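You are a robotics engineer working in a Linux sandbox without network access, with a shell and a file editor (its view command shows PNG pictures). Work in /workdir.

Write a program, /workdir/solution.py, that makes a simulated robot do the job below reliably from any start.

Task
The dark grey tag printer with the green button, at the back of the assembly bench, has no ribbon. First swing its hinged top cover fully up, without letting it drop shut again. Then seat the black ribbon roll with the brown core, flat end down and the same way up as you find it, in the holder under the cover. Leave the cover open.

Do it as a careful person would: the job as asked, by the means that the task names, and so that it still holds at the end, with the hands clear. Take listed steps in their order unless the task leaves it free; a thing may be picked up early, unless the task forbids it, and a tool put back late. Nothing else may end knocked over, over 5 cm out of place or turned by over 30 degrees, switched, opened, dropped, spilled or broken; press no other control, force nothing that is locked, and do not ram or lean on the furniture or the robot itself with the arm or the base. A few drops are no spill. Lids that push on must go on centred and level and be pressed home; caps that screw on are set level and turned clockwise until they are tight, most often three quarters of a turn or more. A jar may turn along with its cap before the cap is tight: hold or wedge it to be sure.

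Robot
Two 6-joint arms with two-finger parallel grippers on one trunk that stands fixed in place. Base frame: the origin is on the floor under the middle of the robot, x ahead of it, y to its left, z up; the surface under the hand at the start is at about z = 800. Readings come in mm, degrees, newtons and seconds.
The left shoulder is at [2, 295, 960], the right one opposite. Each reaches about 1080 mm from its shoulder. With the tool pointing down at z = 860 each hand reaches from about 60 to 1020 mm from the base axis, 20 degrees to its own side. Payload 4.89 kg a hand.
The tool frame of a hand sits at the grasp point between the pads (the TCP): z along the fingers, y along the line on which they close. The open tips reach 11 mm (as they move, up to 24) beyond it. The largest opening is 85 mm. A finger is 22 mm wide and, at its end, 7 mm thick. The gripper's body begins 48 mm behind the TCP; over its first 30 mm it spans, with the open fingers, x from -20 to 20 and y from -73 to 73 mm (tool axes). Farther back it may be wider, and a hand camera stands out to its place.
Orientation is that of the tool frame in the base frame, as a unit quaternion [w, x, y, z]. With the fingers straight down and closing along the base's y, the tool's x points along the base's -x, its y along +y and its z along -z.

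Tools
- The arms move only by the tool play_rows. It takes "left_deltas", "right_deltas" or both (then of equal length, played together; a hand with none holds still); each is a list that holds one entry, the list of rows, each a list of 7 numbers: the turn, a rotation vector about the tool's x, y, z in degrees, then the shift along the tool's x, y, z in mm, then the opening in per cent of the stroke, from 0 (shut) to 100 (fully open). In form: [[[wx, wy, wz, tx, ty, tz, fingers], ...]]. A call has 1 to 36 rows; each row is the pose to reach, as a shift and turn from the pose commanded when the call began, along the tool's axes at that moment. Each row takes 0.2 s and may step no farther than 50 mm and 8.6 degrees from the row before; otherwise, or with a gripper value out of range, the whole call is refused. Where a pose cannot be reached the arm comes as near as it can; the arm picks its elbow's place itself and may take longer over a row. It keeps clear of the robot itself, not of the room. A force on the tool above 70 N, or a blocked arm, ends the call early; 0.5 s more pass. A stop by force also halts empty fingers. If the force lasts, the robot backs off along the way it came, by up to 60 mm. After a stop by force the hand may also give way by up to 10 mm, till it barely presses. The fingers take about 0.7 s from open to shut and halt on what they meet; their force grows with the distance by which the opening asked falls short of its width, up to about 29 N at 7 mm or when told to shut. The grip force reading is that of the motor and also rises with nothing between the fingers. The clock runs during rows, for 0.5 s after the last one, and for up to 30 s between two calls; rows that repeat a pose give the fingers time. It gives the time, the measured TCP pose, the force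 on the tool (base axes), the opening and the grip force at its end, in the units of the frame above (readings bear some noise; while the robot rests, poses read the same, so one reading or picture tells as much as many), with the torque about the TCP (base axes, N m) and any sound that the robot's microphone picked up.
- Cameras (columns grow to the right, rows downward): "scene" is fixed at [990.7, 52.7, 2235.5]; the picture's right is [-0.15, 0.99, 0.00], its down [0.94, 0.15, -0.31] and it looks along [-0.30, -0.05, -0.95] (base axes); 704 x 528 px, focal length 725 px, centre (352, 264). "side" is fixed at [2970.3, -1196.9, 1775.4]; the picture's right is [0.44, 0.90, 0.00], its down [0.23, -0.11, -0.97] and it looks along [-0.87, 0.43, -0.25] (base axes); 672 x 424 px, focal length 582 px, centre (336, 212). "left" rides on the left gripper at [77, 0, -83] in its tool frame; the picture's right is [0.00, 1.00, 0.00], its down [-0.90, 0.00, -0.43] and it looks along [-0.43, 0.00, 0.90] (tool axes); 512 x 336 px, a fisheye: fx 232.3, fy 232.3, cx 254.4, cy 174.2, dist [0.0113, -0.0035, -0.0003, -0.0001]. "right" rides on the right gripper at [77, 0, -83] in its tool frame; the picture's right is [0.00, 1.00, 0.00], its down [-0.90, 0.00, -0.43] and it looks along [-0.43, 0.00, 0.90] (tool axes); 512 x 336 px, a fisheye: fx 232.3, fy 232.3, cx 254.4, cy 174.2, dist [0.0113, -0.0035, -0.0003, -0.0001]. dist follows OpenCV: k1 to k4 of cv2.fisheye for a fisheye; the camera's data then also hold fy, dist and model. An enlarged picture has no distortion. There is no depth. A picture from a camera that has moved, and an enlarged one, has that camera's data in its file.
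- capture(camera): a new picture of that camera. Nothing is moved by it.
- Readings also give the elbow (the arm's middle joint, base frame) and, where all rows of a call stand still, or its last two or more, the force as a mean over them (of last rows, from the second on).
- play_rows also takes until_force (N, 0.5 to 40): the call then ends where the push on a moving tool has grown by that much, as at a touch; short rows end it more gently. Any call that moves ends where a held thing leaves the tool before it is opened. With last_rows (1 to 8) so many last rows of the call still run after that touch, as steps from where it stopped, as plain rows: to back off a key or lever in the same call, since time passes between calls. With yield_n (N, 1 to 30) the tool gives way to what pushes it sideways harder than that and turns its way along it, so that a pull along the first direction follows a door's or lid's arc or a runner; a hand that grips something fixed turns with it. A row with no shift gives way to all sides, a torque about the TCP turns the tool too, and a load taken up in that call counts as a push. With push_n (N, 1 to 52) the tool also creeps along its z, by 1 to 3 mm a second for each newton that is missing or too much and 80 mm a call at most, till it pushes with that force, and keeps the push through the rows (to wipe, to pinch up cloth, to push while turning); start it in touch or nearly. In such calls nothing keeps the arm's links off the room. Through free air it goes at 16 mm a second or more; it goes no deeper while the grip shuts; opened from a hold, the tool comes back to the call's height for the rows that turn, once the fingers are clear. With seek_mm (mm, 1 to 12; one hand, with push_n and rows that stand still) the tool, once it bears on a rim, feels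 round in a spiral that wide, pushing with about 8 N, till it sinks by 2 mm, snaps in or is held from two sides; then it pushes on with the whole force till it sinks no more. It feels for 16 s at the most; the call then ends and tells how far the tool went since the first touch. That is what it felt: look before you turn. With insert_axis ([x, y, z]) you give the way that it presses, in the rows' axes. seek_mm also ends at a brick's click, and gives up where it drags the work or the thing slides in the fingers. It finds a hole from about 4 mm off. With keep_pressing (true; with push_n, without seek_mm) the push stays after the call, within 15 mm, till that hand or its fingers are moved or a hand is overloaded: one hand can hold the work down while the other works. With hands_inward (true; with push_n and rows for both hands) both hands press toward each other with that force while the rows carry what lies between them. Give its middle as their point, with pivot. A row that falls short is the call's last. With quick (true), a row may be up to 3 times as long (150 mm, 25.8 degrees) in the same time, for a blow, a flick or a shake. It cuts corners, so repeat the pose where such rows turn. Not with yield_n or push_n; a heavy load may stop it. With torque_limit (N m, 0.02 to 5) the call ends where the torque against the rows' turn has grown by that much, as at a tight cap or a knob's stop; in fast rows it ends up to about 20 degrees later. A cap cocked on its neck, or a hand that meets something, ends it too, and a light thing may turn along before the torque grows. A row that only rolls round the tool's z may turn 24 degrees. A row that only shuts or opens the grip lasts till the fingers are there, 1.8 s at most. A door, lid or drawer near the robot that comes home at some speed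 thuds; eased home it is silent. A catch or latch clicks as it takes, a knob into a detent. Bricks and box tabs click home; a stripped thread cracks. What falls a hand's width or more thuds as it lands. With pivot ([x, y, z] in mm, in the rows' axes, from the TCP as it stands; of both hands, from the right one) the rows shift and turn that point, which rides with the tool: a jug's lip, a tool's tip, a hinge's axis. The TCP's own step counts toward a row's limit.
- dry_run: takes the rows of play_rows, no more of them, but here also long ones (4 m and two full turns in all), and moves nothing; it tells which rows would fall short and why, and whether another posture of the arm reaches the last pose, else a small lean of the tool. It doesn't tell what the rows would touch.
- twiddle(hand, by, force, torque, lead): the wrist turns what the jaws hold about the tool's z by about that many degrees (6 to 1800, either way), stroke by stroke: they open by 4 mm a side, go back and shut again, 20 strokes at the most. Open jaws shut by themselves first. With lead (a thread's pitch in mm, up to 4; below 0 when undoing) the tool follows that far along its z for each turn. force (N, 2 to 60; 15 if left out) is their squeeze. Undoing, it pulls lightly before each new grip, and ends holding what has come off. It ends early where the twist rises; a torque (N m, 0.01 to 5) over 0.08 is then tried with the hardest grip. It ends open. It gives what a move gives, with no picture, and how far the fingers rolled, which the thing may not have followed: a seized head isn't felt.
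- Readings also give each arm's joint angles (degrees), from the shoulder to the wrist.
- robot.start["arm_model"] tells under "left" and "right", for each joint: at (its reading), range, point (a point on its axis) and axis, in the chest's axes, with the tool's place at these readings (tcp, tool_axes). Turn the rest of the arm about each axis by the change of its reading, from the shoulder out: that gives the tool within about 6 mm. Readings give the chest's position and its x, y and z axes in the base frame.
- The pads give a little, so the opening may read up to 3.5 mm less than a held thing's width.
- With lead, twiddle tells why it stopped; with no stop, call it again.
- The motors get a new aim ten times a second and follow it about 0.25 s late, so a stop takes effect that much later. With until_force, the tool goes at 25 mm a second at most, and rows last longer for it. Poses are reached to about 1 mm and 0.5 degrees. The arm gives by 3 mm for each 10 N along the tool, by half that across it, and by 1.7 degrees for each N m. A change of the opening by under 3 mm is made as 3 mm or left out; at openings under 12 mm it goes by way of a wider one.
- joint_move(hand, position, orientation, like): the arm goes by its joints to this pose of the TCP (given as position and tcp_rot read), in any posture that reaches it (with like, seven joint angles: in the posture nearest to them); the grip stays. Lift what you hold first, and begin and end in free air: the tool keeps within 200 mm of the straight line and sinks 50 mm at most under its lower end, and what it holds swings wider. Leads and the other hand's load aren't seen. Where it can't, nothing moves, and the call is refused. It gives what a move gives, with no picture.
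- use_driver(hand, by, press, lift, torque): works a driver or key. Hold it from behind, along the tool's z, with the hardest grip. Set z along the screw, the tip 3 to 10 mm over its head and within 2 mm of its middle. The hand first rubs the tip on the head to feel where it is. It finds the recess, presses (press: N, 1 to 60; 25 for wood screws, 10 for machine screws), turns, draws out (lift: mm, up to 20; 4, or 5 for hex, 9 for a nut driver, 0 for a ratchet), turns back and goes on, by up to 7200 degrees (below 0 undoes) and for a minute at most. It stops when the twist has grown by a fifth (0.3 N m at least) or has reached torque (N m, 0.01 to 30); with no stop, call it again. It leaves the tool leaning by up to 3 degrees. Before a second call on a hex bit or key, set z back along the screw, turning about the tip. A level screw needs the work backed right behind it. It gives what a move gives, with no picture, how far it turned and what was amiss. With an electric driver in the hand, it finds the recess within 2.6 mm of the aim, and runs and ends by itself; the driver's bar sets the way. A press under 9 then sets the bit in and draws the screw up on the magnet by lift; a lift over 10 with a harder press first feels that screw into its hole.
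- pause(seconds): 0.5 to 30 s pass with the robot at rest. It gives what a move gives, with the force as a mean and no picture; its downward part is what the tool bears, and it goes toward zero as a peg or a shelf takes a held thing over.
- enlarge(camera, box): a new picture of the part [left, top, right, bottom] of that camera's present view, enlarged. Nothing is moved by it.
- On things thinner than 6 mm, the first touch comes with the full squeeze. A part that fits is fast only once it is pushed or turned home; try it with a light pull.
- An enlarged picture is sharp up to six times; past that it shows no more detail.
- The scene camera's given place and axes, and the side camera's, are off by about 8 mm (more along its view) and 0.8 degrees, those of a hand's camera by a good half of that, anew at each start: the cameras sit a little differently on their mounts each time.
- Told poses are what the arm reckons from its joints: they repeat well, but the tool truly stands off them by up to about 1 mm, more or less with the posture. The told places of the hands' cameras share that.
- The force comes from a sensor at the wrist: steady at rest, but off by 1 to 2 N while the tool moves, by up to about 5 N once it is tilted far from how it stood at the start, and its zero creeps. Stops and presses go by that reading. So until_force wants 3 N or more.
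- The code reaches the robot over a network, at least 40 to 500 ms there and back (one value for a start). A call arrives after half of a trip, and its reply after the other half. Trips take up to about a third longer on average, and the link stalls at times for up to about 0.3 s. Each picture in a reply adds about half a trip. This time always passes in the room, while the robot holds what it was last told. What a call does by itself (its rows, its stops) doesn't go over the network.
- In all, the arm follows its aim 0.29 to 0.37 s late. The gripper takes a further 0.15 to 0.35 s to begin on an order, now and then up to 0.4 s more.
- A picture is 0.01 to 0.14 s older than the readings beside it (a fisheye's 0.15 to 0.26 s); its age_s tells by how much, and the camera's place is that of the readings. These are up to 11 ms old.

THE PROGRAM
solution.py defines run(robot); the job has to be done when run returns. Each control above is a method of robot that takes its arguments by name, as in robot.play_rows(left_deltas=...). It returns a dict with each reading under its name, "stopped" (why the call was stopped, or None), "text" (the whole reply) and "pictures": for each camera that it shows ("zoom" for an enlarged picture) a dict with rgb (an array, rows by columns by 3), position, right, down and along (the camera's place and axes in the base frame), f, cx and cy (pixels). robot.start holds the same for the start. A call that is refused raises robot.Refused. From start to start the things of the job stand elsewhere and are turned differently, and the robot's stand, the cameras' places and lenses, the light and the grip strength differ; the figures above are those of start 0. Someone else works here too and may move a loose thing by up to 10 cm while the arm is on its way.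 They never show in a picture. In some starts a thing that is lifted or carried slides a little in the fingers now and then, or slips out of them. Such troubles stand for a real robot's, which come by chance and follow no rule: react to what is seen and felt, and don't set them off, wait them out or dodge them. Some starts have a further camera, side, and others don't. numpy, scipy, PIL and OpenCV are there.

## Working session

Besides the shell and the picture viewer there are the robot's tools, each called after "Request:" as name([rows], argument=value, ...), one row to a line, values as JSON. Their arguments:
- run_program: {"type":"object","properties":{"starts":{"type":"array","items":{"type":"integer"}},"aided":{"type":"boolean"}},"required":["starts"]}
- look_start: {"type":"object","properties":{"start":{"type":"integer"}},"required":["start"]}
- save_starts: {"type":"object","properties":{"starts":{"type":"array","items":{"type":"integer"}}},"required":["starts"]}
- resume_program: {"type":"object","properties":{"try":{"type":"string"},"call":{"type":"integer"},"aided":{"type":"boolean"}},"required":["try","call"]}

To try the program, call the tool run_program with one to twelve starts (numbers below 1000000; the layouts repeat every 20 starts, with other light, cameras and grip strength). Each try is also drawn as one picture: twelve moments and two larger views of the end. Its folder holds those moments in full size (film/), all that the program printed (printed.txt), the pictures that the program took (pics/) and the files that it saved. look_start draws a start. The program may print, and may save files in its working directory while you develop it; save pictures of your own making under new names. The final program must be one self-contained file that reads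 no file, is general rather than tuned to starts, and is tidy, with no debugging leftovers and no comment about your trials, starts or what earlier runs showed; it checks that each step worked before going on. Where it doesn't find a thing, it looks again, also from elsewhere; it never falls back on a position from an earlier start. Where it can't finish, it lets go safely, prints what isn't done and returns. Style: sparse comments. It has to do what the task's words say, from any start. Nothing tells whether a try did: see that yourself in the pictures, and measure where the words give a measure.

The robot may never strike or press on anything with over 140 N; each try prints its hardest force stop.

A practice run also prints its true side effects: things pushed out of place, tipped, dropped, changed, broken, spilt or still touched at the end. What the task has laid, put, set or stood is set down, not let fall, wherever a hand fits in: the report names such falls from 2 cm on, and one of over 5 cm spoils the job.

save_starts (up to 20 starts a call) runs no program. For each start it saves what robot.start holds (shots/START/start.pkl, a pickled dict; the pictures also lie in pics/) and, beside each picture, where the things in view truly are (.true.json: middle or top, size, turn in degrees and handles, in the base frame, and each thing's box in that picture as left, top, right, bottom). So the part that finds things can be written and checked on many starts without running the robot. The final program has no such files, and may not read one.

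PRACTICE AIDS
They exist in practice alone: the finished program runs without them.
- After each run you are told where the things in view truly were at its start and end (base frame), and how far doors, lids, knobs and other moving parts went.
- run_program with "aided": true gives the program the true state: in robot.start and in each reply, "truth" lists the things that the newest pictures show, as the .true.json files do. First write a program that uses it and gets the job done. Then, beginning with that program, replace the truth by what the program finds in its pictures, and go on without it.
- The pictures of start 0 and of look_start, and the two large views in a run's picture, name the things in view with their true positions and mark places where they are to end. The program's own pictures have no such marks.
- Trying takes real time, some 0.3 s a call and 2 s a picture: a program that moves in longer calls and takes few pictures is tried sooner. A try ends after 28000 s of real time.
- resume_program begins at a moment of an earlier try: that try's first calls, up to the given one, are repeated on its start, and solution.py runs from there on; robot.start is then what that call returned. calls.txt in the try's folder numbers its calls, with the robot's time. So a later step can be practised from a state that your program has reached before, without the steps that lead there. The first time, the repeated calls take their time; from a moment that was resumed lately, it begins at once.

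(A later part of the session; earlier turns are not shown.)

```bash
cd /workdir; ls; ls dev; wc dev/src.py; cat dev/build.py; cat dev/dbg.py
```

```text
dev
pics
runs
shots
solution.py
start0
aided_collect.py
build.py
data.py
dbg.py
geo.py
kin.py
lib0.py
meas.py
meas2.py
meas3.py
mounts.npy
sheet.py
src.py
vis0.py
  601  3025 25723 dev/src.py
import sys,re
s=open('/workdir/dev/src.py').read()
if sys.argv[1]=='dbg':
    s=s.replace('from dbg import *  #DBG\n',open('/workdir/dev/dbg.py').read())
else:
    s=''.join(l for l in s.splitlines(True) if '#DBG' not in l)
open('/workdir/solution.py','w').write(s)
compile(s,'solution.py','exec')
import numpy as np
np.set_printoptions(precision=1,suppress=True,linewidth=200)
_T={}
def log(*a):
    with open('log.txt','a') as f: f.write(' '.join(f'{x:.2f}' if isinstance(x,(float,np.floating)) else str(x) for x in a)+'\n')
def keep_truth(r):
    _T['t']=r.get('truth',[])
def truth_text():
    for t in _T.get('t',[]):
        if t['name']=='ribbon roll': return f"TRUE {t['centre']} tilt {t.get('tilt')}"
    return ''
def log_move(arm,r,goal):
    log('t',r['time'],arm.side[0],arm.position,'err',arm.position-goal,'F',r[arm.side+'_contact_force'],'gap',arm.gap,(r['stopped'] or '')[:110],r.get('heard') or '','SHORT' if 'reach' in r['text'] else '')
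```

```bash
cd /workdir; cat dev/src.py | sed -n 1,520p
```

```text
"""Opens the tag printer's cover and seats the ribbon roll in the holder under it."""
from collections import namedtuple

import cv2
import numpy as np
from scipy.ndimage import gaussian_filter1d, maximum_filter
from scipy.optimize import least_squares
from scipy.spatial.transform import Rotation
from dbg import *  #DBG

X, Y, Z = np.eye(3)
BENCH = 800
CAMERA_PLACE = np.array([77, 0, -83])
CAMERA_ALONG = np.array([-0.43, 0, 0.903])

# The printer, in mm from the middle of the holder's floor: x toward the hinge, y to the left.
HOLDER_ABOVE_BENCH = 103
HINGE = np.array([75, 0, 51])
KNOB = np.array([-59, 0, 75])
BUTTON = np.array([-45, -95, 4])
COVER_UP = 100
# Its RIBBON label, PRINT label and display: middle, direction of the short side, size.
PLATES = [(np.array([15, 0, 51.5]), X, np.array([60.1, 16])),
          (np.array([-64.5, -95.1, -7.3]), X, np.array([30.2, 8])),
          (np.array([-108, 10, -31.2]), Z, np.array([90.4, 22]))]

ROLL_HEIGHT = 40
CORE_RADIUS = 13.9
HOLE_RADIUS = 11.6
# The holder is too far away for a hand that points straight down.
GRIP_TILT = 30

Roll = namedtuple("Roll", "top axis")


class Trouble(Exception):
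    pass


def turn(vector):
    return Rotation.from_rotvec(np.radians(vector)).as_matrix()


def turn_between(first, second):
    return np.degrees(Rotation.from_matrix(first.T @ second).as_rotvec())


def swing_between(first, second):
    normal = np.cross(first, second)
    return normal * np.degrees(np.arctan2(np.linalg.norm(normal), first @ second)) / (np.linalg.norm(normal) + 1e-12)


def tool(tilt, heading=0, roll=0):
    """Fingers tilted from straight down toward the heading; a roll of 180 puts the camera on top."""
    return turn(Z * heading) @ turn(-Y * tilt) @ np.diag([-1, 1, -1]) @ turn(Z * roll)


def distance(a, b):
    return np.linalg.norm(a - b, axis=-1)


def spokes(axis, count=40):
    u = np.cross(Y, axis) / np.linalg.norm(np.cross(Y, axis))
    angles = np.linspace(0, 2 * np.pi, count, endpoint=False)[:, None]
    return np.cos(angles) * u + np.sin(angles) * np.cross(axis, u)


class View:
    """A picture, with its camera's pose corrected by a shift and a turn on the mount."""

    def __init__(self, picture, mount=np.zeros(6)):
        self.picture = picture
        self.rgb = picture["rgb"].astype(np.float32)
        self.centre = np.array([picture["cx"], picture["cy"]]) - 0.5
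        self.remount(mount)

    def remount(self, mount):
        axes = np.array([self.picture[name] for name in ("right", "down", "along")], float).T
        self.eye = np.array(self.picture["position"]) + axes @ mount[:3]
        self.axes = axes @ turn(mount[3:])

    def project(self, points):
        local = (points - self.eye) @ self.axes
        return local[..., :2] / np.maximum(local[..., 2:], 1e-3) * self.picture["f"] + self.centre

    def sample(self, points):
        pixels = self.project(points).reshape(-1, points.shape[-2], 2).astype(np.float32)
        return cv2.remap(self.rgb, pixels, None, cv2.INTER_LINEAR).reshape(points.shape)

    def flatten(self, middle, u, v, half_size, step):
        us, vs = (np.arange(-half, half, step) for half in half_size)
        points = middle + us[None, :, None] * u + vs[:, None, None] * v
        return self.sample(points), points

    def onto_plane(self, points, origin, normal):
        rays = points - self.eye
        return self.eye + rays * ((origin - self.eye) @ normal / (rays @ normal))[..., None]


class Printer:
    def __init__(self, seat, heading):
        self.seat, self.heading, self.axes = seat, heading, turn(Z * heading)

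    def point(self, local):
        return self.seat + np.asarray(local) @ self.axes.T

    def local(self, point):
        return (point - self.seat) @ self.axes

    def on_cover(self, local, angle):
        return self.point(HINGE + (local - HINGE) @ turn(Y * angle).T)

    def tool(self, tilt, roll=0):
        return tool(tilt, self.heading, roll)


def find_plates(view, middle, u, v, size, margin, step):
    """The two ends of each bright rectangle of this size in a plane, the most distinct first."""
    image, points = view.flatten(middle, u, v, size / 2 + margin, step)
    grey = cv2.GaussianBlur(image.mean(2), (0, 0), 0.8)
    groups = []
    for level in range(40, 245, 10):
        for contour in cv2.findContours((grey > level).astype(np.uint8), cv2.RETR_LIST, cv2.CHAIN_APPROX_SIMPLE)[0]:
            (column, row), sides, angle = cv2.minAreaRect(contour)
            found = (np.sort(sides)[::-1] + 0.5) * step
            if (np.any(abs(found - size) > 0.12 * size + 1.5 * step + 0.5)
                    or cv2.contourArea(cv2.convexHull(contour)) < 0.85 * np.prod(sides)):
                continue
            angle = np.radians(angle + 90 * (sides[0] < sides[1]))
            half = (u * np.cos(angle) + v * np.sin(angle)) * np.copysign(found[0] / 2, np.cos(angle))
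            ends = points[0, 0] + (column * u + row * v) * step + np.array([-half, half])
            group = next((group for group in groups if distance(group[0], ends).max() < 8), None)
            if group:
                group.append(ends)
            else:
                groups.append([ends])
    return [np.median(group, 0) for group in sorted(groups, key=len, reverse=True)]


def spot_printer(view, middle=np.array([850, 0, BENCH + HOLDER_ABOVE_BENCH]), margin=550):
    """Looks for a white label of the right size on a plain grey cover."""
    label, _, size = PLATES[0]
    cover = np.array([(x, y, label[2]) for x in (-25, -5, 35, 55) for y in range(-56, 57, 8)])
    for ends in find_plates(view, middle + Z * label[2], Y, X, size, margin, 1):
        along = ends[1] - ends[0]
        heading = np.degrees(np.arctan2(-along[0], along[1]))
        printer = Printer(ends.mean(0) - turn(Z * heading) @ label, heading)
        colours = view.sample(printer.point(cover))
        grey = colours.mean(1)
        level = np.median(grey) + 1
        white = np.percentile(view.sample(np.linspace(*ends, 60)).mean(1), 80)
        if (white > 1.3 * level and np.percentile(abs(grey - level), 70) < 0.22 * level
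                and np.median(np.ptp(colours, axis=1)) < 0.4 * level):
            return printer
    return None


def fit_printer(views, printer):
    """Finds the printer's pose and the hand camera's mount together, from its plates seen from several sides."""
    values = np.r_[printer.seat, printer.heading, np.zeros(6)]

    def misses(values):
        guess = Printer(values[:3], values[3])
        for view in views:
            view.remount(values[4:])
        errors = [(view.project(guess.point(local)) - pixels).ravel() * scale for view, local, pixels, scale in marks]
        return np.r_[np.concatenate(errors), values[4:] / [15, 15, 15, 1.5, 1.5, 1.5]]

    for plates, margin in ((PLATES[:1], 60), (PLATES, 12), (PLATES, 6)):
        marks = []
        for view in views:
            for middle, across, size in plates:
                centre, u, v = printer.point(middle), printer.axes @ Y, printer.axes @ across
                away = distance(view.eye, centre)
                if (view.eye - centre) @ np.cross(u, v) > -0.3 * away:
                    continue
                for ends in find_plates(view, centre, u, v, size, margin, 0.25)[:1]:
                    local = middle + np.outer([-0.5, 0.5], Y * size[0])
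                    marks.append((view, local, view.project(ends), away / view.picture["f"]))
        if len(marks) < 2:
            return None
        values = least_squares(misses, values, loss="soft_l1", f_scale=0.6).x
        errors = abs(misses(values)[:-6]).reshape(-1, 4).max(1)
        printer = Printer(values[:3], values[3])
    log("fit", values, errors)  #DBG
    if np.sum(errors < 1.5) < len(views) + 2 or not any(shows_button(view, printer) for view in views):
        return None
    return printer, values[4:]


def shows_button(view, printer):
    red, green, blue = view.sample(printer.point(BUTTON + 5 * spokes(Z))).mean(0)
    return green > 1.2 * max(red, blue)


def cover_angle(view, printer):
    """The angle at which the cover's outline lies best on the picture's edges."""
    along, across = np.linspace(-72, 55, 40), np.linspace(-66, 66, 40)
    sides = [([(x, y, 48) for x in along], 1.5 * np.sign(y) * Y) for y in (-70, 70)]
    sides.append(([(-75, y, 48) for y in across], -X))
    angles = np.arange(8, COVER_UP + 6)
    scores = np.zeros((len(angles), 3))
    for k, angle in enumerate(angles):
        for n, (line, outward) in enumerate(sides):
            band = np.array(line) + np.array([-3, -1, 1])[:, None, None] * outward
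            deep, inner, outer = np.log(view.sample(printer.on_cover(band, angle)) + 10)
            scores[k, n] = np.mean(np.minimum(distance(inner, outer), 0.3) - np.minimum(distance(inner, deep), 0.3))
    scores = gaussian_filter1d(scores.sum(1), 1)
    log("cover", angles[scores.argmax()], scores.max())  #DBG
    return angles[scores.argmax()] if scores.max() > 0.2 else 0


def brownness(rgb):
    return (rgb[..., 0] - rgb[..., 2]) / (rgb.sum(-1) + 30)


def shows_roll(view, top, axis):
    """Whether a brown ring lies there, with a hole in it and colourless ribbon all round it."""
    colours = view.sample(top + np.array([4, 8, 12.7, 18, 21, 24])[:, None, None] * spokes(axis))
    hole, core, ribbon = colours[:2], colours[2], colours[3:].mean(0)
    good = (brownness(core) - brownness(ribbon) > 0.05) & (abs(brownness(ribbon)) < 0.15)
    return good.mean() > 0.72 and np.median(core[:, 0]) > 1.4 * np.percentile(hole[..., 0], 25)


def spot_rolls(view, middle, reach, axis=Z):
    """Places on the plane through the given point that look like the roll's top, the best first."""
    image, points = view.flatten(middle, *spokes(axis, 4)[:2], (reach + 27, reach + 27), 1)
    radius = np.hypot(*np.mgrid[-25:26, -25:26])
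    core, ribbon = abs(radius - 12.7) < 1.5, abs(radius - 21) < 4
    brown = brownness(image)
    score = (cv2.filter2D(np.clip(brown, -0.1, 0.25), -1, core / core.sum())
             - cv2.filter2D(np.maximum(brown, -brown / 2), -1, ribbon / ribbon.sum()))
    peaks = (score == maximum_filter(score, 15)) & (score > 0.02)
    return [top for top in points[peaks][np.argsort(-score[peaks])][:60] if shows_roll(view, top, axis)]


def fit_top(view, top, axis):
    """Refines the middle of the roll's top, its distance too, from the outer edge of the core."""
    for slack in (4, 2.5, 1.5):
        radii = CORE_RADIUS + np.arange(-slack, slack, 0.05)
        points = top + radii[None, :, None] * spokes(axis)[:, None]
        slope = gaussian_filter1d(view.sample(points)[..., 0], 6, axis=1, order=1, mode="nearest")
        edge = points[np.arange(len(points)), slope.argmin(1)]
        top = least_squares(lambda at: distance(view.onto_plane(edge, at, axis), at) - CORE_RADIUS,
                            top, loss="soft_l1", f_scale=0.2).x
    return top


def fit_axis(view, top, first_guess):
    """The roll's axis, from the part of its hole that can be seen through."""
    axis = first_guess
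    for span in (24, 5, 2):
        points = top + np.sqrt(np.linspace(0.02, 0.8, 16))[:, None, None] * HOLE_RADIUS * spokes(axis, 50)
        brown = brownness(view.sample(points)).ravel()
        brown -= brown.mean()
        foot = top - ROLL_HEIGHT * axis
        feet = foot + span / 10 * np.mgrid[-10:11, -10:11].reshape(2, -1).T @ spokes(axis, 4)[:2]
        wall = distance(view.onto_plane(points, foot, axis).reshape(-1, 3), feet[:, None]) > HOLE_RADIUS
        match = wall @ brown / (np.linalg.norm(brown) * (wall.std(1) + 0.03) * np.sqrt(len(brown)) + 1e-6)
        axis = (top - feet[match.argmax()]) / distance(top, feet[match.argmax()])
    log("axis", swing_between(Z, axis), match.max())  #DBG
    return axis if match.max() > 0.7 else first_guess


def see_roll(view, near, reach, axis=Z):
    """The roll in a close view, also where it is nearer or farther than thought, or None."""
    for scale in (1, 1.12, 0.89, 0.79, 0.7, 0.62):
        for spot in spot_rolls(view, view.eye + scale * (near - view.eye), scale * reach, axis):
            top = fit_top(view, spot, axis)
            if top[2] > BENCH + 25 and shows_roll(view, top, axis):
                axis = fit_axis(view, top, axis)
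                log("roll", fit_top(view, top, axis), scale, truth_text())  #DBG
                return Roll(fit_top(view, top, axis), axis)
    log("no roll near", near, truth_text())  #DBG
    return None


def lean(roll):
    return np.linalg.norm(swing_between(Z, roll.axis))


class Arm:
    def __init__(self, robot, side):
        self.robot, self.side = robot, side
        self.sign = 1 if side == "left" else -1
        self.mount = np.zeros(6)
        self.opening = 100
        self.read(robot.start)

    def read(self, reply):
        w, *xyz = reply[self.side + "_tcp_rot"]
        self.axes = Rotation.from_quat([*xyz, w]).as_matrix()
        self.position = np.array(reply[self.side + "_position"])
        self.gap = reply[self.side + "_finger_gap"]

    def rows(self, poses):
        rows = [np.r_[turn_between(self.axes, axes), (position - self.position) @ self.axes, self.opening].tolist()
                for position, axes in poses]
        return {self.side + "_deltas": [rows]}

    def path(self, position, axes, step):
        swing = swing_between(self.axes[:, 2], axes[:, 2])
        twist = turn_between(turn(swing) @ self.axes, axes)[2]
        # The wrist can make half a turn only one way round.
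        way = self.sign * np.sign(axes[0, 0])
        if twist * way < -135:
            twist += 360 * way
        count = int(max(distance(position, self.position) / step, np.hypot(np.linalg.norm(swing), twist) / 8)) + 1
        return [(self.position + (position - self.position) * t, turn(swing * t) @ self.axes @ turn(Z * twist * t))
                for t in np.arange(1, count + 1) / count]

    def play(self, poses, **options):
        """Whether the hand got to the last pose without a stop."""
        for first in range(0, len(poses), 36):
            reply = self.robot.play_rows(**self.rows(poses[first:first + 36]), **options)
            self.read(reply)
            log_move(self, reply, poses[first:first + 36][-1][0])  #DBG
            if reply["stopped"] or distance(self.position, poses[first:first + 36][-1][0]) > 10:
                return False
        return True

    def move(self, position, axes=None, step=35, **options):
        return self.play(self.path(position, self.axes if axes is None else axes, step), **options)

    def go(self, position, axes=None):
        if not self.move(position, axes):
            raise Trouble(f"the {self.side} arm could not get where it had to")

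    def rise(self, level):
        return self.move(np.r_[self.position[:2], max(self.position[2], level)], step=25)

    def feel(self, position, force=4):
        return self.move(position, step=2.5, until_force=force)

    def grip(self, opening):
        self.opening = opening
        self.play([(self.position, self.axes)])

    def holds_roll(self):
        return self.opening == 0 and 45 < self.gap < 60

    def reaches(self, poses):
        return "fall short" not in self.robot.dry_run(**self.rows(poses))["text"]

    def park(self):
        self.go(np.array([330, 600 * self.sign, 1250]), tool(0))

    def aim(self, target, axes, away):
        self.move(target - axes @ (CAMERA_PLACE + away * CAMERA_ALONG), axes)

    def look(self, box=(129, 40, 379, 290)):
        self.read(self.robot.pause(seconds=0.5))
        reply = self.robot.enlarge(camera=self.side, box=list(box))
        keep_truth(reply)  #DBG
        return View(reply["pictures"]["zoom"], self.mount)


def wide_views(robot, left, right):
    yield View(robot.start["pictures"]["scene"])
    left.park()
    right.park()
    yield View(robot.capture(camera="scene")["pictures"]["scene"])
    for arm, y in ((left, 0), (right, -200), (left, 250)):
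        (right if arm is left else left).park()
        arm.aim(np.array([880, y, BENCH + 150]), tool(15), 520)
        yield arm.look()


def survey_printer(arm, printer):
    views = []
    for target, tilt, roll, away in (([-35, -30, 20], 15, 0, 270), ([-35, -55, 20], 35, 180, 250),
                                     ([-65, -35, 10], 30, 0, 230), ([-35, -20, 20], 25, -90, 270)):
        arm.aim(printer.point(target), printer.tool(tilt, roll), away)
        views.append(arm.look())
        printer = spot_printer(views[-1], printer.seat, 100) or printer
    printer, arm.mount = fit_printer(views, printer) or (None, arm.mount)
    return printer


def locate_printer(robot, left, right):
    """The printer and the arm on its side."""
    for view in wide_views(robot, left, right):
        printer = spot_printer(view)
        for _ in range(2):
            if printer:
                arm, other = (left, right) if printer.seat[1] >= 0 else (right, left)
                other.park()
                printer = survey_printer(arm, printer)
            if printer and printer.seat[1] * arm.sign > -15:
                return arm, printer
    raise Trouble("the printer was not found")


def lift_by_knob(arm, printer, start):
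    poses = [(printer.on_cover(KNOB, angle), printer.tool(70 - angle))
             for angle in start + np.r_[0:6, 7, 10, 13, 16:41:4] if angle <= 40]
    knob, axes = poses[0]
    arm.opening = 50
    arm.go(knob - 70 * axes[:, 2], axes)
    arm.go(knob - 35 * axes[:, 2], axes)
    if arm.feel(knob, 6):
        arm.grip(0)
        if 10 < arm.gap < 24:
            arm.play(poses)
        arm.grip(50)
    arm.go(arm.position - 50 * arm.axes[:, 2])


def push_cover(arm, printer, start, force):
    """Shut fingers raise the cover from below, the last degrees gently, up to its stop."""
    axes = printer.tool(75)

    def under(angle):
        return printer.on_cover(HINGE + [angle / 4 - 128, 0, -2], angle) + axes @ [11, 0, -24]

    arm.opening = 0
    arm.go(printer.point([-155, 0, 97]), axes)
    if (arm.move(under(start - 8), step=5, until_force=6)
            and arm.play([(under(angle), axes) for angle in np.r_[start - 8:90:4, 92]])):
        arm.feel(under(COVER_UP + 4), force)
    arm.opening = 100
    arm.go(arm.position - printer.axes @ [70, 0, -15])


def angle_from_above(arm, printer):
    arm.aim(printer.point([50, 0, 100]), printer.tool(55, 180), 300)
    return cover_angle(arm.look(), printer)


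def open_cover(arm, printer, angle):
    for attempt in range(6):
        if angle < 26:
            lift_by_knob(arm, printer, angle)
            arm.go(printer.point([-155, 0, 175]), printer.tool(50))
            angle = cover_angle(arm.look(), printer)
        elif angle < COVER_UP - 4:
            push_cover(arm, printer, angle, 3 + 2 * attempt)
            angle = angle_from_above(arm, printer)
    if angle < COVER_UP - 4:
        raise Trouble("the cover would not go fully up")


def grip_pose(roll, heading, height):
    axis = roll.axis if lean(roll) > 6 else Z
    axes = turn(swing_between(Z, axis)) @ tool(GRIP_TILT, heading, 180)
    return roll.top - axes @ [4, 0, 1] + height * axis, axes


def headings_for(arm, printer, point):
    if printer.local(point)[0] > -130:
        return [printer.heading + arm.sign * heading for heading in (0, 20, -15)]
    return [arm.sign * heading for heading in (0, 20, 40, -20, 60, 80, -40, 100)]


def clutter(view, roll, heading):
    """How much of the ground under the open fingers is not bare green bench, from 0 to 5."""
    ground = [(x, side * y, -ROLL_HEIGHT / 2) for x in range(-10, 21, 5) for y in range(38, 55, 4) for side in (-1, 1)]
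    red, green, _ = view.sample(roll.top + np.array(ground) @ turn(Z * heading).T).T
    return round(5 * np.mean(green < 1.1 * red))


def roll_guesses(robot, level, last):
    if last is not None:
        yield np.r_[last[:2], level]
    for picture in (robot.capture(camera="scene")["pictures"]["scene"], robot.start["pictures"]["scene"]):
        yield from spot_rolls(View(picture), np.array([520, 0, level]), 450)[:2]
    for x, y in ((400, 0), (400, -220), (400, 220), (640, 220), (640, 0), (640, -220)):
        yield np.array([x, y, level])


def find_roll(arm, printer, last):
    arm.opening = 100
    for guess in roll_guesses(arm.robot, printer.seat[2] - HOLDER_ABOVE_BENCH + ROLL_HEIGHT, last):
        above = np.array([np.clip(guess[0], 330, printer.seat[0] - 80), guess[1], guess[2] + 210])
        if above[0] > printer.seat[0] - 150 and abs(above[1] - printer.seat[1]) > 80:
            above[0] = printer.seat[0] - 150
        postures = (tool(GRIP_TILT, heading, 180) for heading in headings_for(arm, printer, above))
        arm.move(above, next((axes for axes in postures if arm.reaches([(above, axes)])), None))
        view = arm.look()
        roll = see_roll(view, guess, 220)
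        if roll:
            return roll, view
    raise Trouble("no upright roll was found")


def pick_roll(arm, printer, roll, view):
    """Comes down in stages and shuts the fingers only round a roll that is still where it was seen."""
    stages, failed = (110, 28, 0), []
    for _ in range(6):
        headings = sorted(headings_for(arm, printer, roll.top),
                          key=lambda heading: (failed.count(heading), clutter(view, roll, heading)))
        heading = next((heading for heading in headings
                        if arm.reaches([grip_pose(roll, heading, height) for height in stages])), None)
        if heading is None:
            raise Trouble("the roll is out of reach")
        for height in stages:
            position, axes = grip_pose(roll, heading, height)
            arrived = arm.move(position, axes) if height else arm.feel(position)
            view = arm.look()
            before, roll = roll, see_roll(view, roll.top, 130, roll.axis)
            moved = roll is None or distance(roll.top[:2], before.top[:2]) > 4
            if moved or not arrived:
                break
        else:
            arm.grip(0)
            if arm.holds_roll():
                return True
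            arm.grip(100)
        failed = [] if moved else failed + [heading]
        arm.rise(before.top[2] + stages[0])
        view = arm.look()
        roll = see_roll(view, before.top, 150)
        if roll is None:
            break
    return False


def carry_roll(arm, printer):
    """Low over the bench, then up in front of the printer."""
    stops = [printer.point(stop) for stop in ([-200, 0, 7], [-140, 0, 105], [-4, 0, 105])]
```

```bash
cd /workdir; sed -n 520,610p dev/src.py
```

```text
    stops = [printer.point(stop) for stop in ([-200, 0, 7], [-140, 0, 105], [-4, 0, 105])]
    if printer.local(arm.position)[0] > -200:
        stops = stops[-1:]
    return (arm.rise(max(stops[0][2], arm.position[2] + 30))
            and all(arm.holds_roll() and arm.move(stop, printer.tool(GRIP_TILT, 180), step=25) for stop in stops))


def seat_roll(arm, printer):
    """Stands the held roll on the holder's floor and lets go; where it meets the rim, it tries a little aside."""
    for x, y in ((0, 0), (0, 0), (3, 0), (-3, 0), (0, 3), (0, -3)):
        for height in (24, 18, -5):
            roll = see_roll(arm.look(), arm.position, 20)
            if roll is None or not arm.holds_roll():
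                return
            upright = turn(swing_between(roll.axis, Z) * (height > 0 and lean(roll) > 2))
            to_foot = upright @ (roll.top - ROLL_HEIGHT * roll.axis - arm.position)
            target = printer.point([x, y, height]) - to_foot
            arrived = arm.move(target, upright @ arm.axes, step=15) if height > 0 else arm.feel(target)
        log("foot", printer.local(arm.position + to_foot), arrived)  #DBG
        if printer.local(arm.position + to_foot)[2] < 4:
            arm.grip(80)
            return
        arm.rise(arm.position[2] + 12)


def is_seated(roll, printer):
    offset = printer.local(roll.top) - ROLL_HEIGHT * Z
    return np.all(abs(offset) < [5, 5, 7]) and lean(roll) < 6


def put_back(arm, printer, position, axes):
    arm.rise(printer.seat[2] + 120)
    arm.move(np.r_[position[:2], arm.position[2]], axes, step=25)
    arm.move(position + 35 * Z, axes, step=25)
    arm.feel(position - 10 * Z)
    arm.grip(100)


def load_roll(arm, printer):
    arm.go(printer.point([-170, 0, 170]), printer.tool(GRIP_TILT, 180))
    roll, view = find_roll(arm, printer, None)
    for _ in range(5):
        if pick_roll(arm, printer, roll, view):
            found_at = arm.position, arm.axes
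            try:
                if carry_roll(arm, printer):
                    seat_roll(arm, printer)
            finally:
                if arm.holds_roll():
                    put_back(arm, printer, *found_at)
        arm.rise(printer.seat[2] + 120)
        roll, view = find_roll(arm, printer, arm.position)
        if is_seated(roll, printer):
            return
    raise Trouble("the roll would not go into the holder")


def let_go(arm):
    """Backs a hand that is still down at the work out along its fingers, then up."""
    if arm.position[2] < BENCH + 300:
        if arm.gap > 5:
            arm.grip(max(arm.opening, 60))
        arm.move(arm.position - 60 * arm.axes[:, 2])
        arm.rise(BENCH + 300)


def run(robot):
    left, right = Arm(robot, "left"), Arm(robot, "right")
    undone = "opening the cover and seating the roll"
    try:
        arm, printer = locate_printer(robot, left, right)
        open_cover(arm, printer, 0)
        undone = "seating the roll"
        load_roll(arm, printer)
        undone = "leaving the cover open"
        open_cover(arm, printer, angle_from_above(arm, printer))
        arm.move(np.array([450, 300 * arm.sign, 1250]), tool(75, 0, 180))
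        print("Done: the cover is open and the roll is seated.")
    except (Trouble, robot.Refused) as trouble:
        let_go(left)
        let_go(right)
        print(f"Not done: {undone} ({trouble}).")
```

```bash
cd /workdir/dev; cp ../solution.py /workdir/dev/sol_prev_dbg.py; python3 build.py dbg; ls ../runs | tail -5
```

```text
010_start109
010_start110
010_start111
010_start113
010_start114
```

Request:
run_program(starts=[123,130,132,127], aided=true)

```text
start 123: the program ran to its end; ended at 129 s after 82 calls; force stops 0; side effects: none; picture: runs/011_start123/film.png
truly, at the start (base frame, mm): tag printer lid middle [891.0, 25.0, 952.0], turned to -0.0 degrees (shut 0.0, open 100.0); ribbon roll middle [336.0, -210.0, 820.0], turned -55.0 degrees
truly, at the end (base frame, mm): tag printer lid middle [982.0, 25.0, 1032.0], turned to 100.0 degrees (shut 0.0, open 100.0); ribbon roll middle [895.0, 25.0, 923.0], turned -135.0 degrees; tag printer ribbon seat top [895.0, 25.0, 903.0], turned -90.0 degrees; loaded housing middle [527.0, 185.0, 811.0], turned -90.0 degrees; circuit board middle [527.0, 185.0, 810.0], turned -90.0 degrees; loaded housing middle [607.0, 185.0, 811.0], turned -87.0 degrees; cover middle [531.0, 327.0, 805.0], turned -89.0 degrees; circuit board middle [607.0, 185.0, 810.0], turned -87.0 degrees; tray middle [567.0, 325.0, 811.0], turned -91.0 degrees; cover middle [604.0, 323.0, 805.0], turned -89.0 degrees; counting scale tare button middle [767.0, 205.0, 852.0], slid to -0.0 (shut 0.0, open 5.0)
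truly, parts that move: tag printer lid turns from 0 (shut) to 100 (open) degrees: -0 at the start, -0 to 100 on the way, 100 at the end; tag printer print button slides from 0 (shut) to 5 (open) mm: -0 at the start, -0 to -0 on the way, -0 at the end; tag printer power switch turns from 0 (shut) to 90 (open) degrees: 0 at the start, 0 to 0 on the way, 0 at the end; counting scale tare button slides from 0 (shut) to 5 (open) mm: -0 at the start, -0 to -0 on the way, -0 at the end; screwdriver charger power switch turns from 0 (shut) to 90 (open) degrees: 0 at the start, 0 to 0 on the way, 0 at the end; control unit lid turns from 0 (shut) to 110 (open) degrees: -0 at the start, -0 to -0 on the way, -0 at the end; counting scale pan slides from -1 (shut) to 9 (open) mm: -0 at the start, -0 to -0 on the way, -0 at the end; control unit lid turns from 0 (shut) to 110 (open) degrees: -0 at the start, -0 to -0 on the way, -0 at the end
Done: the cover is open and the roll is seated.

start 130: the program ran to its end; ended at 120 s after 80 calls; force stops 0; side effects: none; picture: runs/011_start130/film.png
truly, at the start (base frame, mm): tag printer lid middle [891.0, 25.0, 952.0], turned to -0.0 degrees (shut 0.0, open 100.0); ribbon roll middle [337.0, -178.0, 820.0], turned -138.0 degrees
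truly, at the end (base frame, mm): tag printer lid middle [982.0, 25.0, 1032.0], turned to 100.0 degrees (shut 0.0, open 100.0); ribbon roll middle [895.0, 25.0, 923.0], turned 162.0 degrees; tag printer ribbon seat top [895.0, 25.0, 903.0], turned -90.0 degrees; loaded housing middle [516.0, 185.0, 811.0], turned -90.0 degrees; circuit board middle [516.0, 185.0, 810.0], turned -90.0 degrees; loaded housing middle [596.0, 185.0, 811.0], turned -87.0 degrees; circuit board middle [596.0, 185.0, 810.0], turned -87.0 degrees; cover middle [520.0, 327.0, 805.0], turned -89.0 degrees; tray middle [556.0, 325.0, 811.0], turned -91.0 degrees; cover middle [593.0, 323.0, 805.0], turned -89.0 degrees; counting scale tare button middle [767.0, 205.0, 852.0], slid to -0.0 (shut 0.0, open 5.0)
truly, parts that move: tag printer lid turns from 0 (shut) to 100 (open) degrees: -0 at the start, -0 to 100 on the way, 100 at the end; tag printer print button slides from 0 (shut) to 5 (open) mm: -0 at the start, -0 to -0 on the way, -0 at the end; tag printer power switch turns from 0 (shut) to 90 (open) degrees: 0 at the start, 0 to 0 on the way, 0 at the end; screwdriver charger power switch turns from 0 (shut) to 90 (open) degrees: 0 at the start, 0 to 0 on the way, 0 at the end; counting scale tare button slides from 0 (shut) to 5 (open) mm: -0 at the start, -0 to -0 on the way, -0 at the end; control unit lid turns from 0 (shut) to 110 (open) degrees: -0 at the start, -0 to -0 on the way, -0 at the end; counting scale pan slides from -1 (shut) to 9 (open) mm: -0 at the start, -0 to -0 on the way, -0 at the end; control unit lid turns from 0 (shut) to 110 (open) degrees: -0 at the start, -0 to -0 on the way, -0 at the end
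Done: the cover is open and the roll is seated.

start 132: the program ran to its end; ended at 183 s after 114 calls; force stops 0; side effects: none; picture: runs/011_start132/film.png
truly, at the start (base frame, mm): tag printer lid middle [891.0, -25.0, 952.0], turned to -0.0 degrees (shut 0.0, open 100.0); ribbon roll middle [302.0, -191.0, 820.0], turned 170.0 degrees; control unit lid middle [489.0, -310.0, 832.0], turned to -0.0 degrees (shut 0.0, open 110.0); control unit lid middle [489.0, -160.0, 832.0], turned to -0.0 degrees (shut 0.0, open 110.0); control unit middle [490.0, -310.0, 815.0], turned -93.0 degrees; control unit middle [490.0, -160.0, 815.0], turned -86.0 degrees
truly, at the end (base frame, mm): tag printer lid middle [982.0, -25.0, 1032.0], turned to 100.0 degrees (shut 0.0, open 100.0); ribbon roll middle [896.0, -25.0, 923.0], turned -168.0 degrees; tag printer ribbon seat top [895.0, -25.0, 903.0], turned -90.0 degrees; control unit lid middle [489.0, -310.0, 832.0], turned to -0.0 degrees (shut 0.0, open 110.0); control unit lid middle [489.0, -160.0, 832.0], turned to -0.0 degrees (shut 0.0, open 110.0); control unit middle [490.0, -310.0, 815.0], turned -93.0 degrees; control unit middle [490.0, -160.0, 815.0], turned -86.0 degrees
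truly, parts that move: tag printer lid turns from 0 (shut) to 100 (open) degrees: -0 at the start, -0 to 100 on the way, 100 at the end; control unit lid turns from 0 (shut) to 110 (open) degrees: -0 at the start, -0 to -0 on the way, -0 at the end; control unit lid turns from 0 (shut) to 110 (open) degrees: -0 at the start, -0 to -0 on the way, -0 at the end; tag printer print button slides from 0 (shut) to 5 (open) mm: -0 at the start, -0 to -0 on the way, -0 at the end; tag printer power switch turns from 0 (shut) to 90 (open) degrees: 0 at the start, 0 to 0 on the way, 0 at the end; screwdriver direction switch slides from 0 (shut) to 10 (open) mm: -0 at the start, -0 to -0 on the way, -0 at the end; screwdriver charger power switch turns from 0 (shut) to 90 (open) degrees: 0 at the start, 0 to 0 on the way, 0 at the end; counting scale tare button slides from 0 (shut) to 5 (open) mm: -0 at the start, -0 to -0 on the way, -0 at the end
Done: the cover is open and the roll is seated.

start 127: the program ran to its end; ended at 134 s after 71 calls; force stops 0; side effects: none; picture: runs/011_start127/film.png
truly, at the start (base frame, mm): tag printer lid middle [841.0, -25.0, 952.0], turned to -0.0 degrees (shut 0.0, open 100.0); ribbon roll middle [306.0, 81.0, 820.0], turned -49.0 degrees; control unit lid middle [465.0, -160.0, 832.0], turned to -0.0 degrees (shut 0.0, open 110.0); control unit middle [465.0, -160.0, 815.0], turned -86.0 degrees; control unit lid middle [465.0, -310.0, 832.0], turned to -0.0 degrees (shut 0.0, open 110.0); loaded housing middle [440.0, 135.0, 811.0], turned -90.0 degrees; circuit board middle [440.0, 135.0, 810.0], turned -90.0 degrees; loaded housing middle [520.0, 135.0, 811.0], turned -87.0 degrees; circuit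 board middle [520.0, 135.0, 810.0], turned -87.0 degrees; control unit middle [465.0, -310.0, 815.0], turned -93.0 degrees; sensor middle [430.0, 5.0, 812.0], turned -90.0 degrees; sensor middle [500.0, 5.0, 812.0], turned -94.0 degrees; tray middle [480.0, 275.0, 811.0], turned -91.0 degrees; cover middle [444.0, 277.0, 805.0], turned -89.0 degrees; cover middle [517.0, 273.0, 805.0], turned -89.0 degrees
truly, at the end (base frame, mm): tag printer lid middle [932.0, -25.0, 1032.0], turned to 100.0 degrees (shut 0.0, open 100.0); ribbon roll middle [846.0, -27.0, 923.0], turned -49.0 degrees; tag printer ribbon seat top [845.0, -25.0, 903.0], turned -90.0 degrees; control unit lid middle [465.0, -310.0, 832.0], turned to -0.0 degrees (shut 0.0, open 110.0); control unit lid middle [465.0, -160.0, 832.0], turned to -0.0 degrees (shut 0.0, open 110.0); control unit screw middle [463.0, -356.0, 835.0], slid to 6.0 (shut 0.0, open 6.0); screwdriver direction switch middle [902.0, -276.0, 1064.0], slid to -0.0 (shut 0.0, open 10.0); electric screwdriver middle [881.0, -278.0, 978.0], turned -90.0 degrees; control unit middle [465.0, -310.0, 815.0], turned -93.0 degrees; control unit middle [465.0, -160.0, 815.0], turned -86.0 degrees; tag printer power switch middle [728.0, -110.0, 860.0], turned to 0.0 degrees (shut 0.0, open 90.0)
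truly, parts that move: tag printer lid turns from 0 (shut) to 100 (open) degrees: -0 at the start, -0 to 100 on the way, 100 at the end; control unit lid turns from 0 (shut) to 110 (open) degrees: -0 at the start, -0 to -0 on the way, -0 at the end; control unit lid turns from 0 (shut) to 110 (open) degrees: -0 at the start, -0 to -0 on the way, -0 at the end; tag printer print button slides from 0 (shut) to 5 (open) mm: -0 at the start, -0 to -0 on the way, -0 at the end; tag printer power switch turns from 0 (shut) to 90 (open) degrees: 0 at the start, 0 to 0 on the way, 0 at the end; screwdriver direction switch slides from 0 (shut) to 10 (open) mm: -0 at the start, -0 to -0 on the way, -0 at the end; counting scale tare button slides from 0 (shut) to 5 (open) mm: -0 at the start, -0 to -0 on the way, -0 at the end; screwdriver charger power switch turns from 0 (shut) to 90 (open) degrees: 0 at the start, 0 to 0 on the way, 0 at the end
Done: the cover is open and the roll is seated.
```

```bash
cd /workdir/runs; cat 011_start132/log.txt | cut -c1-210
```

```text
t 3.50 l [ 329.2  599.8 1250.4] err [-0.8 -0.2  0.4] F [-0.3, -0.6, 0.2] gap 85.00   
t 6.80 r [ 781.8  -63.8 1067.8] err [-0.2  0.1 -0.4] F [-0.4, 0.3, 0.0] gap 85.00   
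t 14.20 r [ 801.1  -86.1 1058. ] err [ 0.2 -0.3  0.6] F [-0.9, 0.9, -0.7] gap 85.00   
t 21.60 r [ 749.5  -57.2 1009.3] err [ 0.   0.2 -0.7] F [-0.3, 0.6, -0.4] gap 85.00   
t 26.80 r [ 793.   -82.  1068.8] err [ 0.2 -0.5  0.1] F [-0.5, 0.4, -0.5] gap 85.00   
fit [894.8 -26.2 903.2   0.1   4.4  -0.6  -0.6  -0.4   0.   -0.2] [0.2 0.1 0.2 0.2 0.2 0.4 0.  0.1 0.3]
t 32.30 r [ 769.3  -26.6 1001.7] err [-0.7 -0.3 -0.5] F [-1.4, 1.4, -0.7] gap 42.50   
t 33.70 r [803.  -25.8 990.6] err [0.1 0.5 0.4] F [-1.7, 1.6, -0.6] gap 42.50   
t 37.60 r [836.  -26.5 977.9] err [ 0.2 -0.2 -0.3] F [-1.5, 1.5, -1.2] gap 42.50   
t 39.90 r [836.  -25.3 977.9] err [0.  1.2 0. ] F [-1.0, 4.7, -1.0] gap 16.40   
t 44.00 r [ 881.7  -25.3 1058. ] err [-0.9  0.9 -0.8] F [-3.4, 5.4, -2.7] gap 16.40   
t 46.10 r [ 881.8  -25.3 1058.1] err [0.1 0.  0.1] F [-0.9, 0.5, -1.2] gap 42.90   
t 47.40 r [ 858.5  -27.4 1102.4] err [ 1.4 -2.   0.8] F [0.0, 0.9, -1.0] gap 42.90   
t 49.10 r [ 738.7  -26.9 1077.7] err [-1.1 -0.5 -0.5] F [-0.5, 1.2, -1.2] gap 42.90   
cover 40 0.36
t 52.90 r [740.  -25.7 999.9] err [ 0.2  0.7 -0.3] F [-1.4, 2.0, -0.8] gap 0.00   
t 58.00 r [ 841.1  -27.1 1012.3] err [ 0.2 -0.8  0.6] F [-1.6, 1.8, -1.1] gap 0.00   
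t 62.10 r [ 945.   -26.3 1054.9] err [-0.4 -0.1  0.1] F [-2.3, 1.8, -0.5] gap 0.00   
t 64.40 r [ 956.3  -26.  1052.5] err [-10.2   0.1   3.2] F [-2.2, 1.2, -0.8] gap 0.00 stopped in row 7 (right hand): the force on the tool changed by as much as was asked; the commanded pose now l  
t 66.50 r [ 886.   -25.7 1067.1] err [-0.3  0.4 -0.4] F [-0.8, 1.9, -1.3] gap 85.00   
t 72.00 r [ 821.2  -25.4 1153.8] err [0.5 0.9 0.2] F [-0.8, 1.4, -1.2] gap 85.00   
cover 101 0.50
t 75.60 r [ 724.6  -26.7 1072.6] err [-0.2 -0.3 -0.6] F [0.0, 0.8, -0.6] gap 85.00   
t 80.10 r [ 329.4 -183.2 1049.3] err [-0.6  1.8 -0.9] F [-0.1, 1.1, -0.8] gap 85.00   
axis [-0.1  0.9  0. ] 0.61
roll [ 303.2 -191.7  845.5] 1 TRUE [302.0, -191.0, 820.0] tilt 0
t 84.20 r [ 299.3 -190.   954.4] err [-0.1  0.3 -0. ] F [-0.9, 0.6, -0.1] gap 85.00   
axis [-0.7  1.   0. ] 0.75
roll [ 302.  -192.1  843. ] 1 TRUE [302.0, -191.0, 820.0] tilt 0
t 87.60 r [ 298.3 -191.3  870.4] err [ 0.1 -0.5  0.6] F [-0.7, 0.7, 0.3] gap 85.00   
axis [-0.3  0.7  0. ] 0.87
roll [ 301.5 -192.2  841. ] 1 TRUE [302.0, -191.0, 820.0] tilt 0
t 93.00 r [ 298.  -191.3  839.6] err [ 0.2 -0.4 -0.3] F [-0.5, 0.5, 0.2] gap 85.00   
axis [ 0.1  0.7 -0. ] 0.89
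roll [ 301.6 -192.1  840.4] 1 TRUE [302.0, -191.0, 820.0] tilt 0
t 97.20 r [ 298.  -191.2  839.9] err [0.  0.1 0.1] F [-1.2, 0.5, 0.1] gap 52.60   
t 98.80 r [ 297.6 -191.1  910.2] err [-0.4  0.1 -0. ] F [-1.0, 0.7, -1.3] gap 52.60   
t 103.30 r [694.7 -25.5 910.6] err [-0.1  0.9  0.4] F [-0.8, 0.6, -1.3] gap 52.60   
t 105.20 r [ 755.4  -27.5 1007.9] err [ 0.6 -1.2 -0.3] F [-0.9, 1.0, -1.2] gap 52.60   
t 107.40 r [ 890.1  -25.1 1008.6] err [-0.7  1.1  0.4] F [-0.8, 1.0, -1.0] gap 52.60   
axis [ 0.3  0.4 -0. ] 0.91
roll [ 893.5  -25.9 1008.3] 1 TRUE [894.0, -25.0, 988.0] tilt 0
t 110.80 r [892.4 -25.9 967. ] err [ 0.6 -0.2 -0.1] F [-0.7, 0.6, -1.0] gap 52.60   
axis [ 0.3  0.7 -0. ] 0.91
roll [895.8 -26.8 967.5] 1 TRUE [896.0, -26.0, 947.0] tilt 0
t 113.80 r [891.1 -26.  960.7] err [-0.8 -0.5 -0.2] F [-0.3, 0.7, -1.3] gap 52.60   
axis [ 0.3  0.7 -0. ] 0.90
roll [894.4 -26.9 960.9] 1 TRUE [895.0, -26.0, 941.0] tilt 0
t 118.60 r [892.  -25.4 942.8] err [-0.   0.1  4.7] F [-0.2, 1.2, -0.5] gap 52.60 stopped in row 10 (right hand): the force on the tool changed by as much as was asked; the commanded pose now   
foot [-0.   0.1 -0.3] False
t 120.10 r [892.  -25.4 942.9] err [0.  0.  0.1] F [-0.3, 1.1, -0.4] gap 68.20   
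t 121.90 r [ 892.1  -25.5 1022.5] err [ 0.1 -0.1 -0.7] F [-0.6, 0.7, -0.8] gap 68.20   
t 123.80 r [ 814.3  -25.3 1050.8] err [-0.5  0.2  0.6] F [-0.2, 0.8, -0.6] gap 85.00   
axis [ 1.4 -6.8  0. ] 0.54
roll [908.5 -27.4 872.9] 0.89 TRUE [896.0, -25.0, 923.0] tilt 0
t 127.80 r [904.6 -27.9 982.5] err [ 0.1 -0.4  0.7] F [-0.9, 0.9, -0.2] gap 85.00   
axis [ 3.7 12.5 -0. ] 0.60
roll [887.3 -28.4 891.3] 0.89 TRUE [896.0, -25.0, 923.0] tilt 0
t 130.80 r [904.7 -28.1 982.8] err [-0.1 -0.2 -0.1] F [-0.9, 0.6, -0.9] gap 85.00   
axis [ 2.4 12.1 -0. ] 0.56
roll [883.3 -25.3 849.9] 0.89 TRUE [896.0, -25.0, 923.0] tilt 0
t 134.40 r [879.3 -24.6 959. ] err [-0.1  0.7  0.3] F [-0.5, 0.8, -0.2] gap 85.00   
axis [ 0.3 -0.7  0. ] 0.86
roll [895.4 -26.4 943.7] 0.70 TRUE [896.0, -25.0, 923.0] tilt 0
t 137.40 r [879.5 -24.9 960. ] err [-0.1 -0.1  0.1] F [-0.3, 0.9, -0.5] gap 85.00   
axis [ 0.3 -0.7  0. ] 0.86
roll [895.4 -26.2 943.6] 0.70 TRUE [896.0, -25.0, 923.0] tilt 0
t 141.20 r [ 891.7  -26.2 1051.5] err [ 0.2  0.  -1. ] F [-0.5, 1.1, -0.6] gap 85.00   
axis [-0.4  1.3  0. ] 0.69
roll [895.8 -26.3 945.6] 1 TRUE [896.0, -25.0, 923.0] tilt 0
t 144.80 r [890.9 -26.5 972.6] err [-0.9 -0.2  0.1] F [-0.7, 0.5, -0.6] gap 85.00   
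axis [-0.   0.1  0. ] 0.89
roll [895.4 -26.5 943.7] 1 TRUE [896.0, -25.0, 923.0] tilt 0
t 150.20 r [892.2 -26.5 943.1] err [ 0.7 -0.   0.6] F [-0.6, 1.0, -0.5] gap 85.00   
axis [-0.3  0.4  0. ] 0.88
roll [895.4 -26.3 943.2] 1 TRUE [896.0, -25.0, 923.0] tilt 0
t 154.40 r [891.8 -27.  943.3] err [-0.4 -0.4  0.2] F [0.4, 1.4, 2.0] gap 52.60   
t 155.90 r [ 891.3  -26.3 1007.3] err [-0.5  0.7 -0.9] F [-0.5, 0.6, -1.6] gap 52.60   
t 157.10 r [ 891.1  -26.4 1008.6] err [ 0.3 -0.2  0.4] F [-0.5, 0.7, -1.9] gap 52.60   
axis [ 0.3  0.7 -0. ] 0.91
roll [ 894.2  -27.5 1008.4] 1 TRUE [895.0, -26.0, 989.0] tilt 0
t 160.40 r [892.1 -25.2 967.4] err [-0.2  0.2 -0. ] F [-1.1, 0.7, -1.4] gap 52.60   
axis [ 0.3  0.7 -0. ] 0.90
roll [895.6 -26.2 967.1] 1 TRUE [896.0, -25.0, 947.0] tilt 1
t 163.50 r [892.4 -25.4 961.6] err [ 0.3 -0.   0.2] F [-0.5, 0.8, -1.0] gap 52.60   
axis [ 0.3  0.7 -0. ] 0.90
roll [895.8 -26.1 961.4] 1 TRUE [896.0, -25.0, 942.0] tilt 0
t 168.40 r [892.  -25.6 943.1] err [0.1 0.1 4.5] F [-0.6, 0.5, -0.1] gap 52.60 stopped in row 10 (right hand): the force on the tool changed by as much as was asked; the commanded pose now   
foot [ 0.1  0.1 -0.5] False
t 169.90 r [892.  -25.6 943.1] err [0. 0. 0.] F [-0.7, 0.8, -0.4] gap 68.20   
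t 171.70 r [ 891.3  -25.9 1023.1] err [-0.7 -0.3 -0.1] F [-0.4, 0.9, -1.1] gap 68.20   
t 173.50 r [ 814.4  -25.5 1049.5] err [-0.4  0.4 -0.7] F [-0.5, 0.6, -0.4] gap 85.00   
axis [ 0.  -0.9  0. ] 0.80
roll [894.7 -26.4 945.7] 0.79 TRUE [896.0, -25.0, 923.0] tilt 0
t 177.20 r [ 820.6  -26.4 1154.4] err [-0.1 -0.1  0.8] F [-1.1, 1.4, -1.0] gap 85.00   
cover 100 0.61
t 182.30 r [ 529.2 -239.2 1228.3] err [ 79.2  60.8 -21.7] F [-1.2, 1.7, -0.4] gap 85.00   SHORT
```

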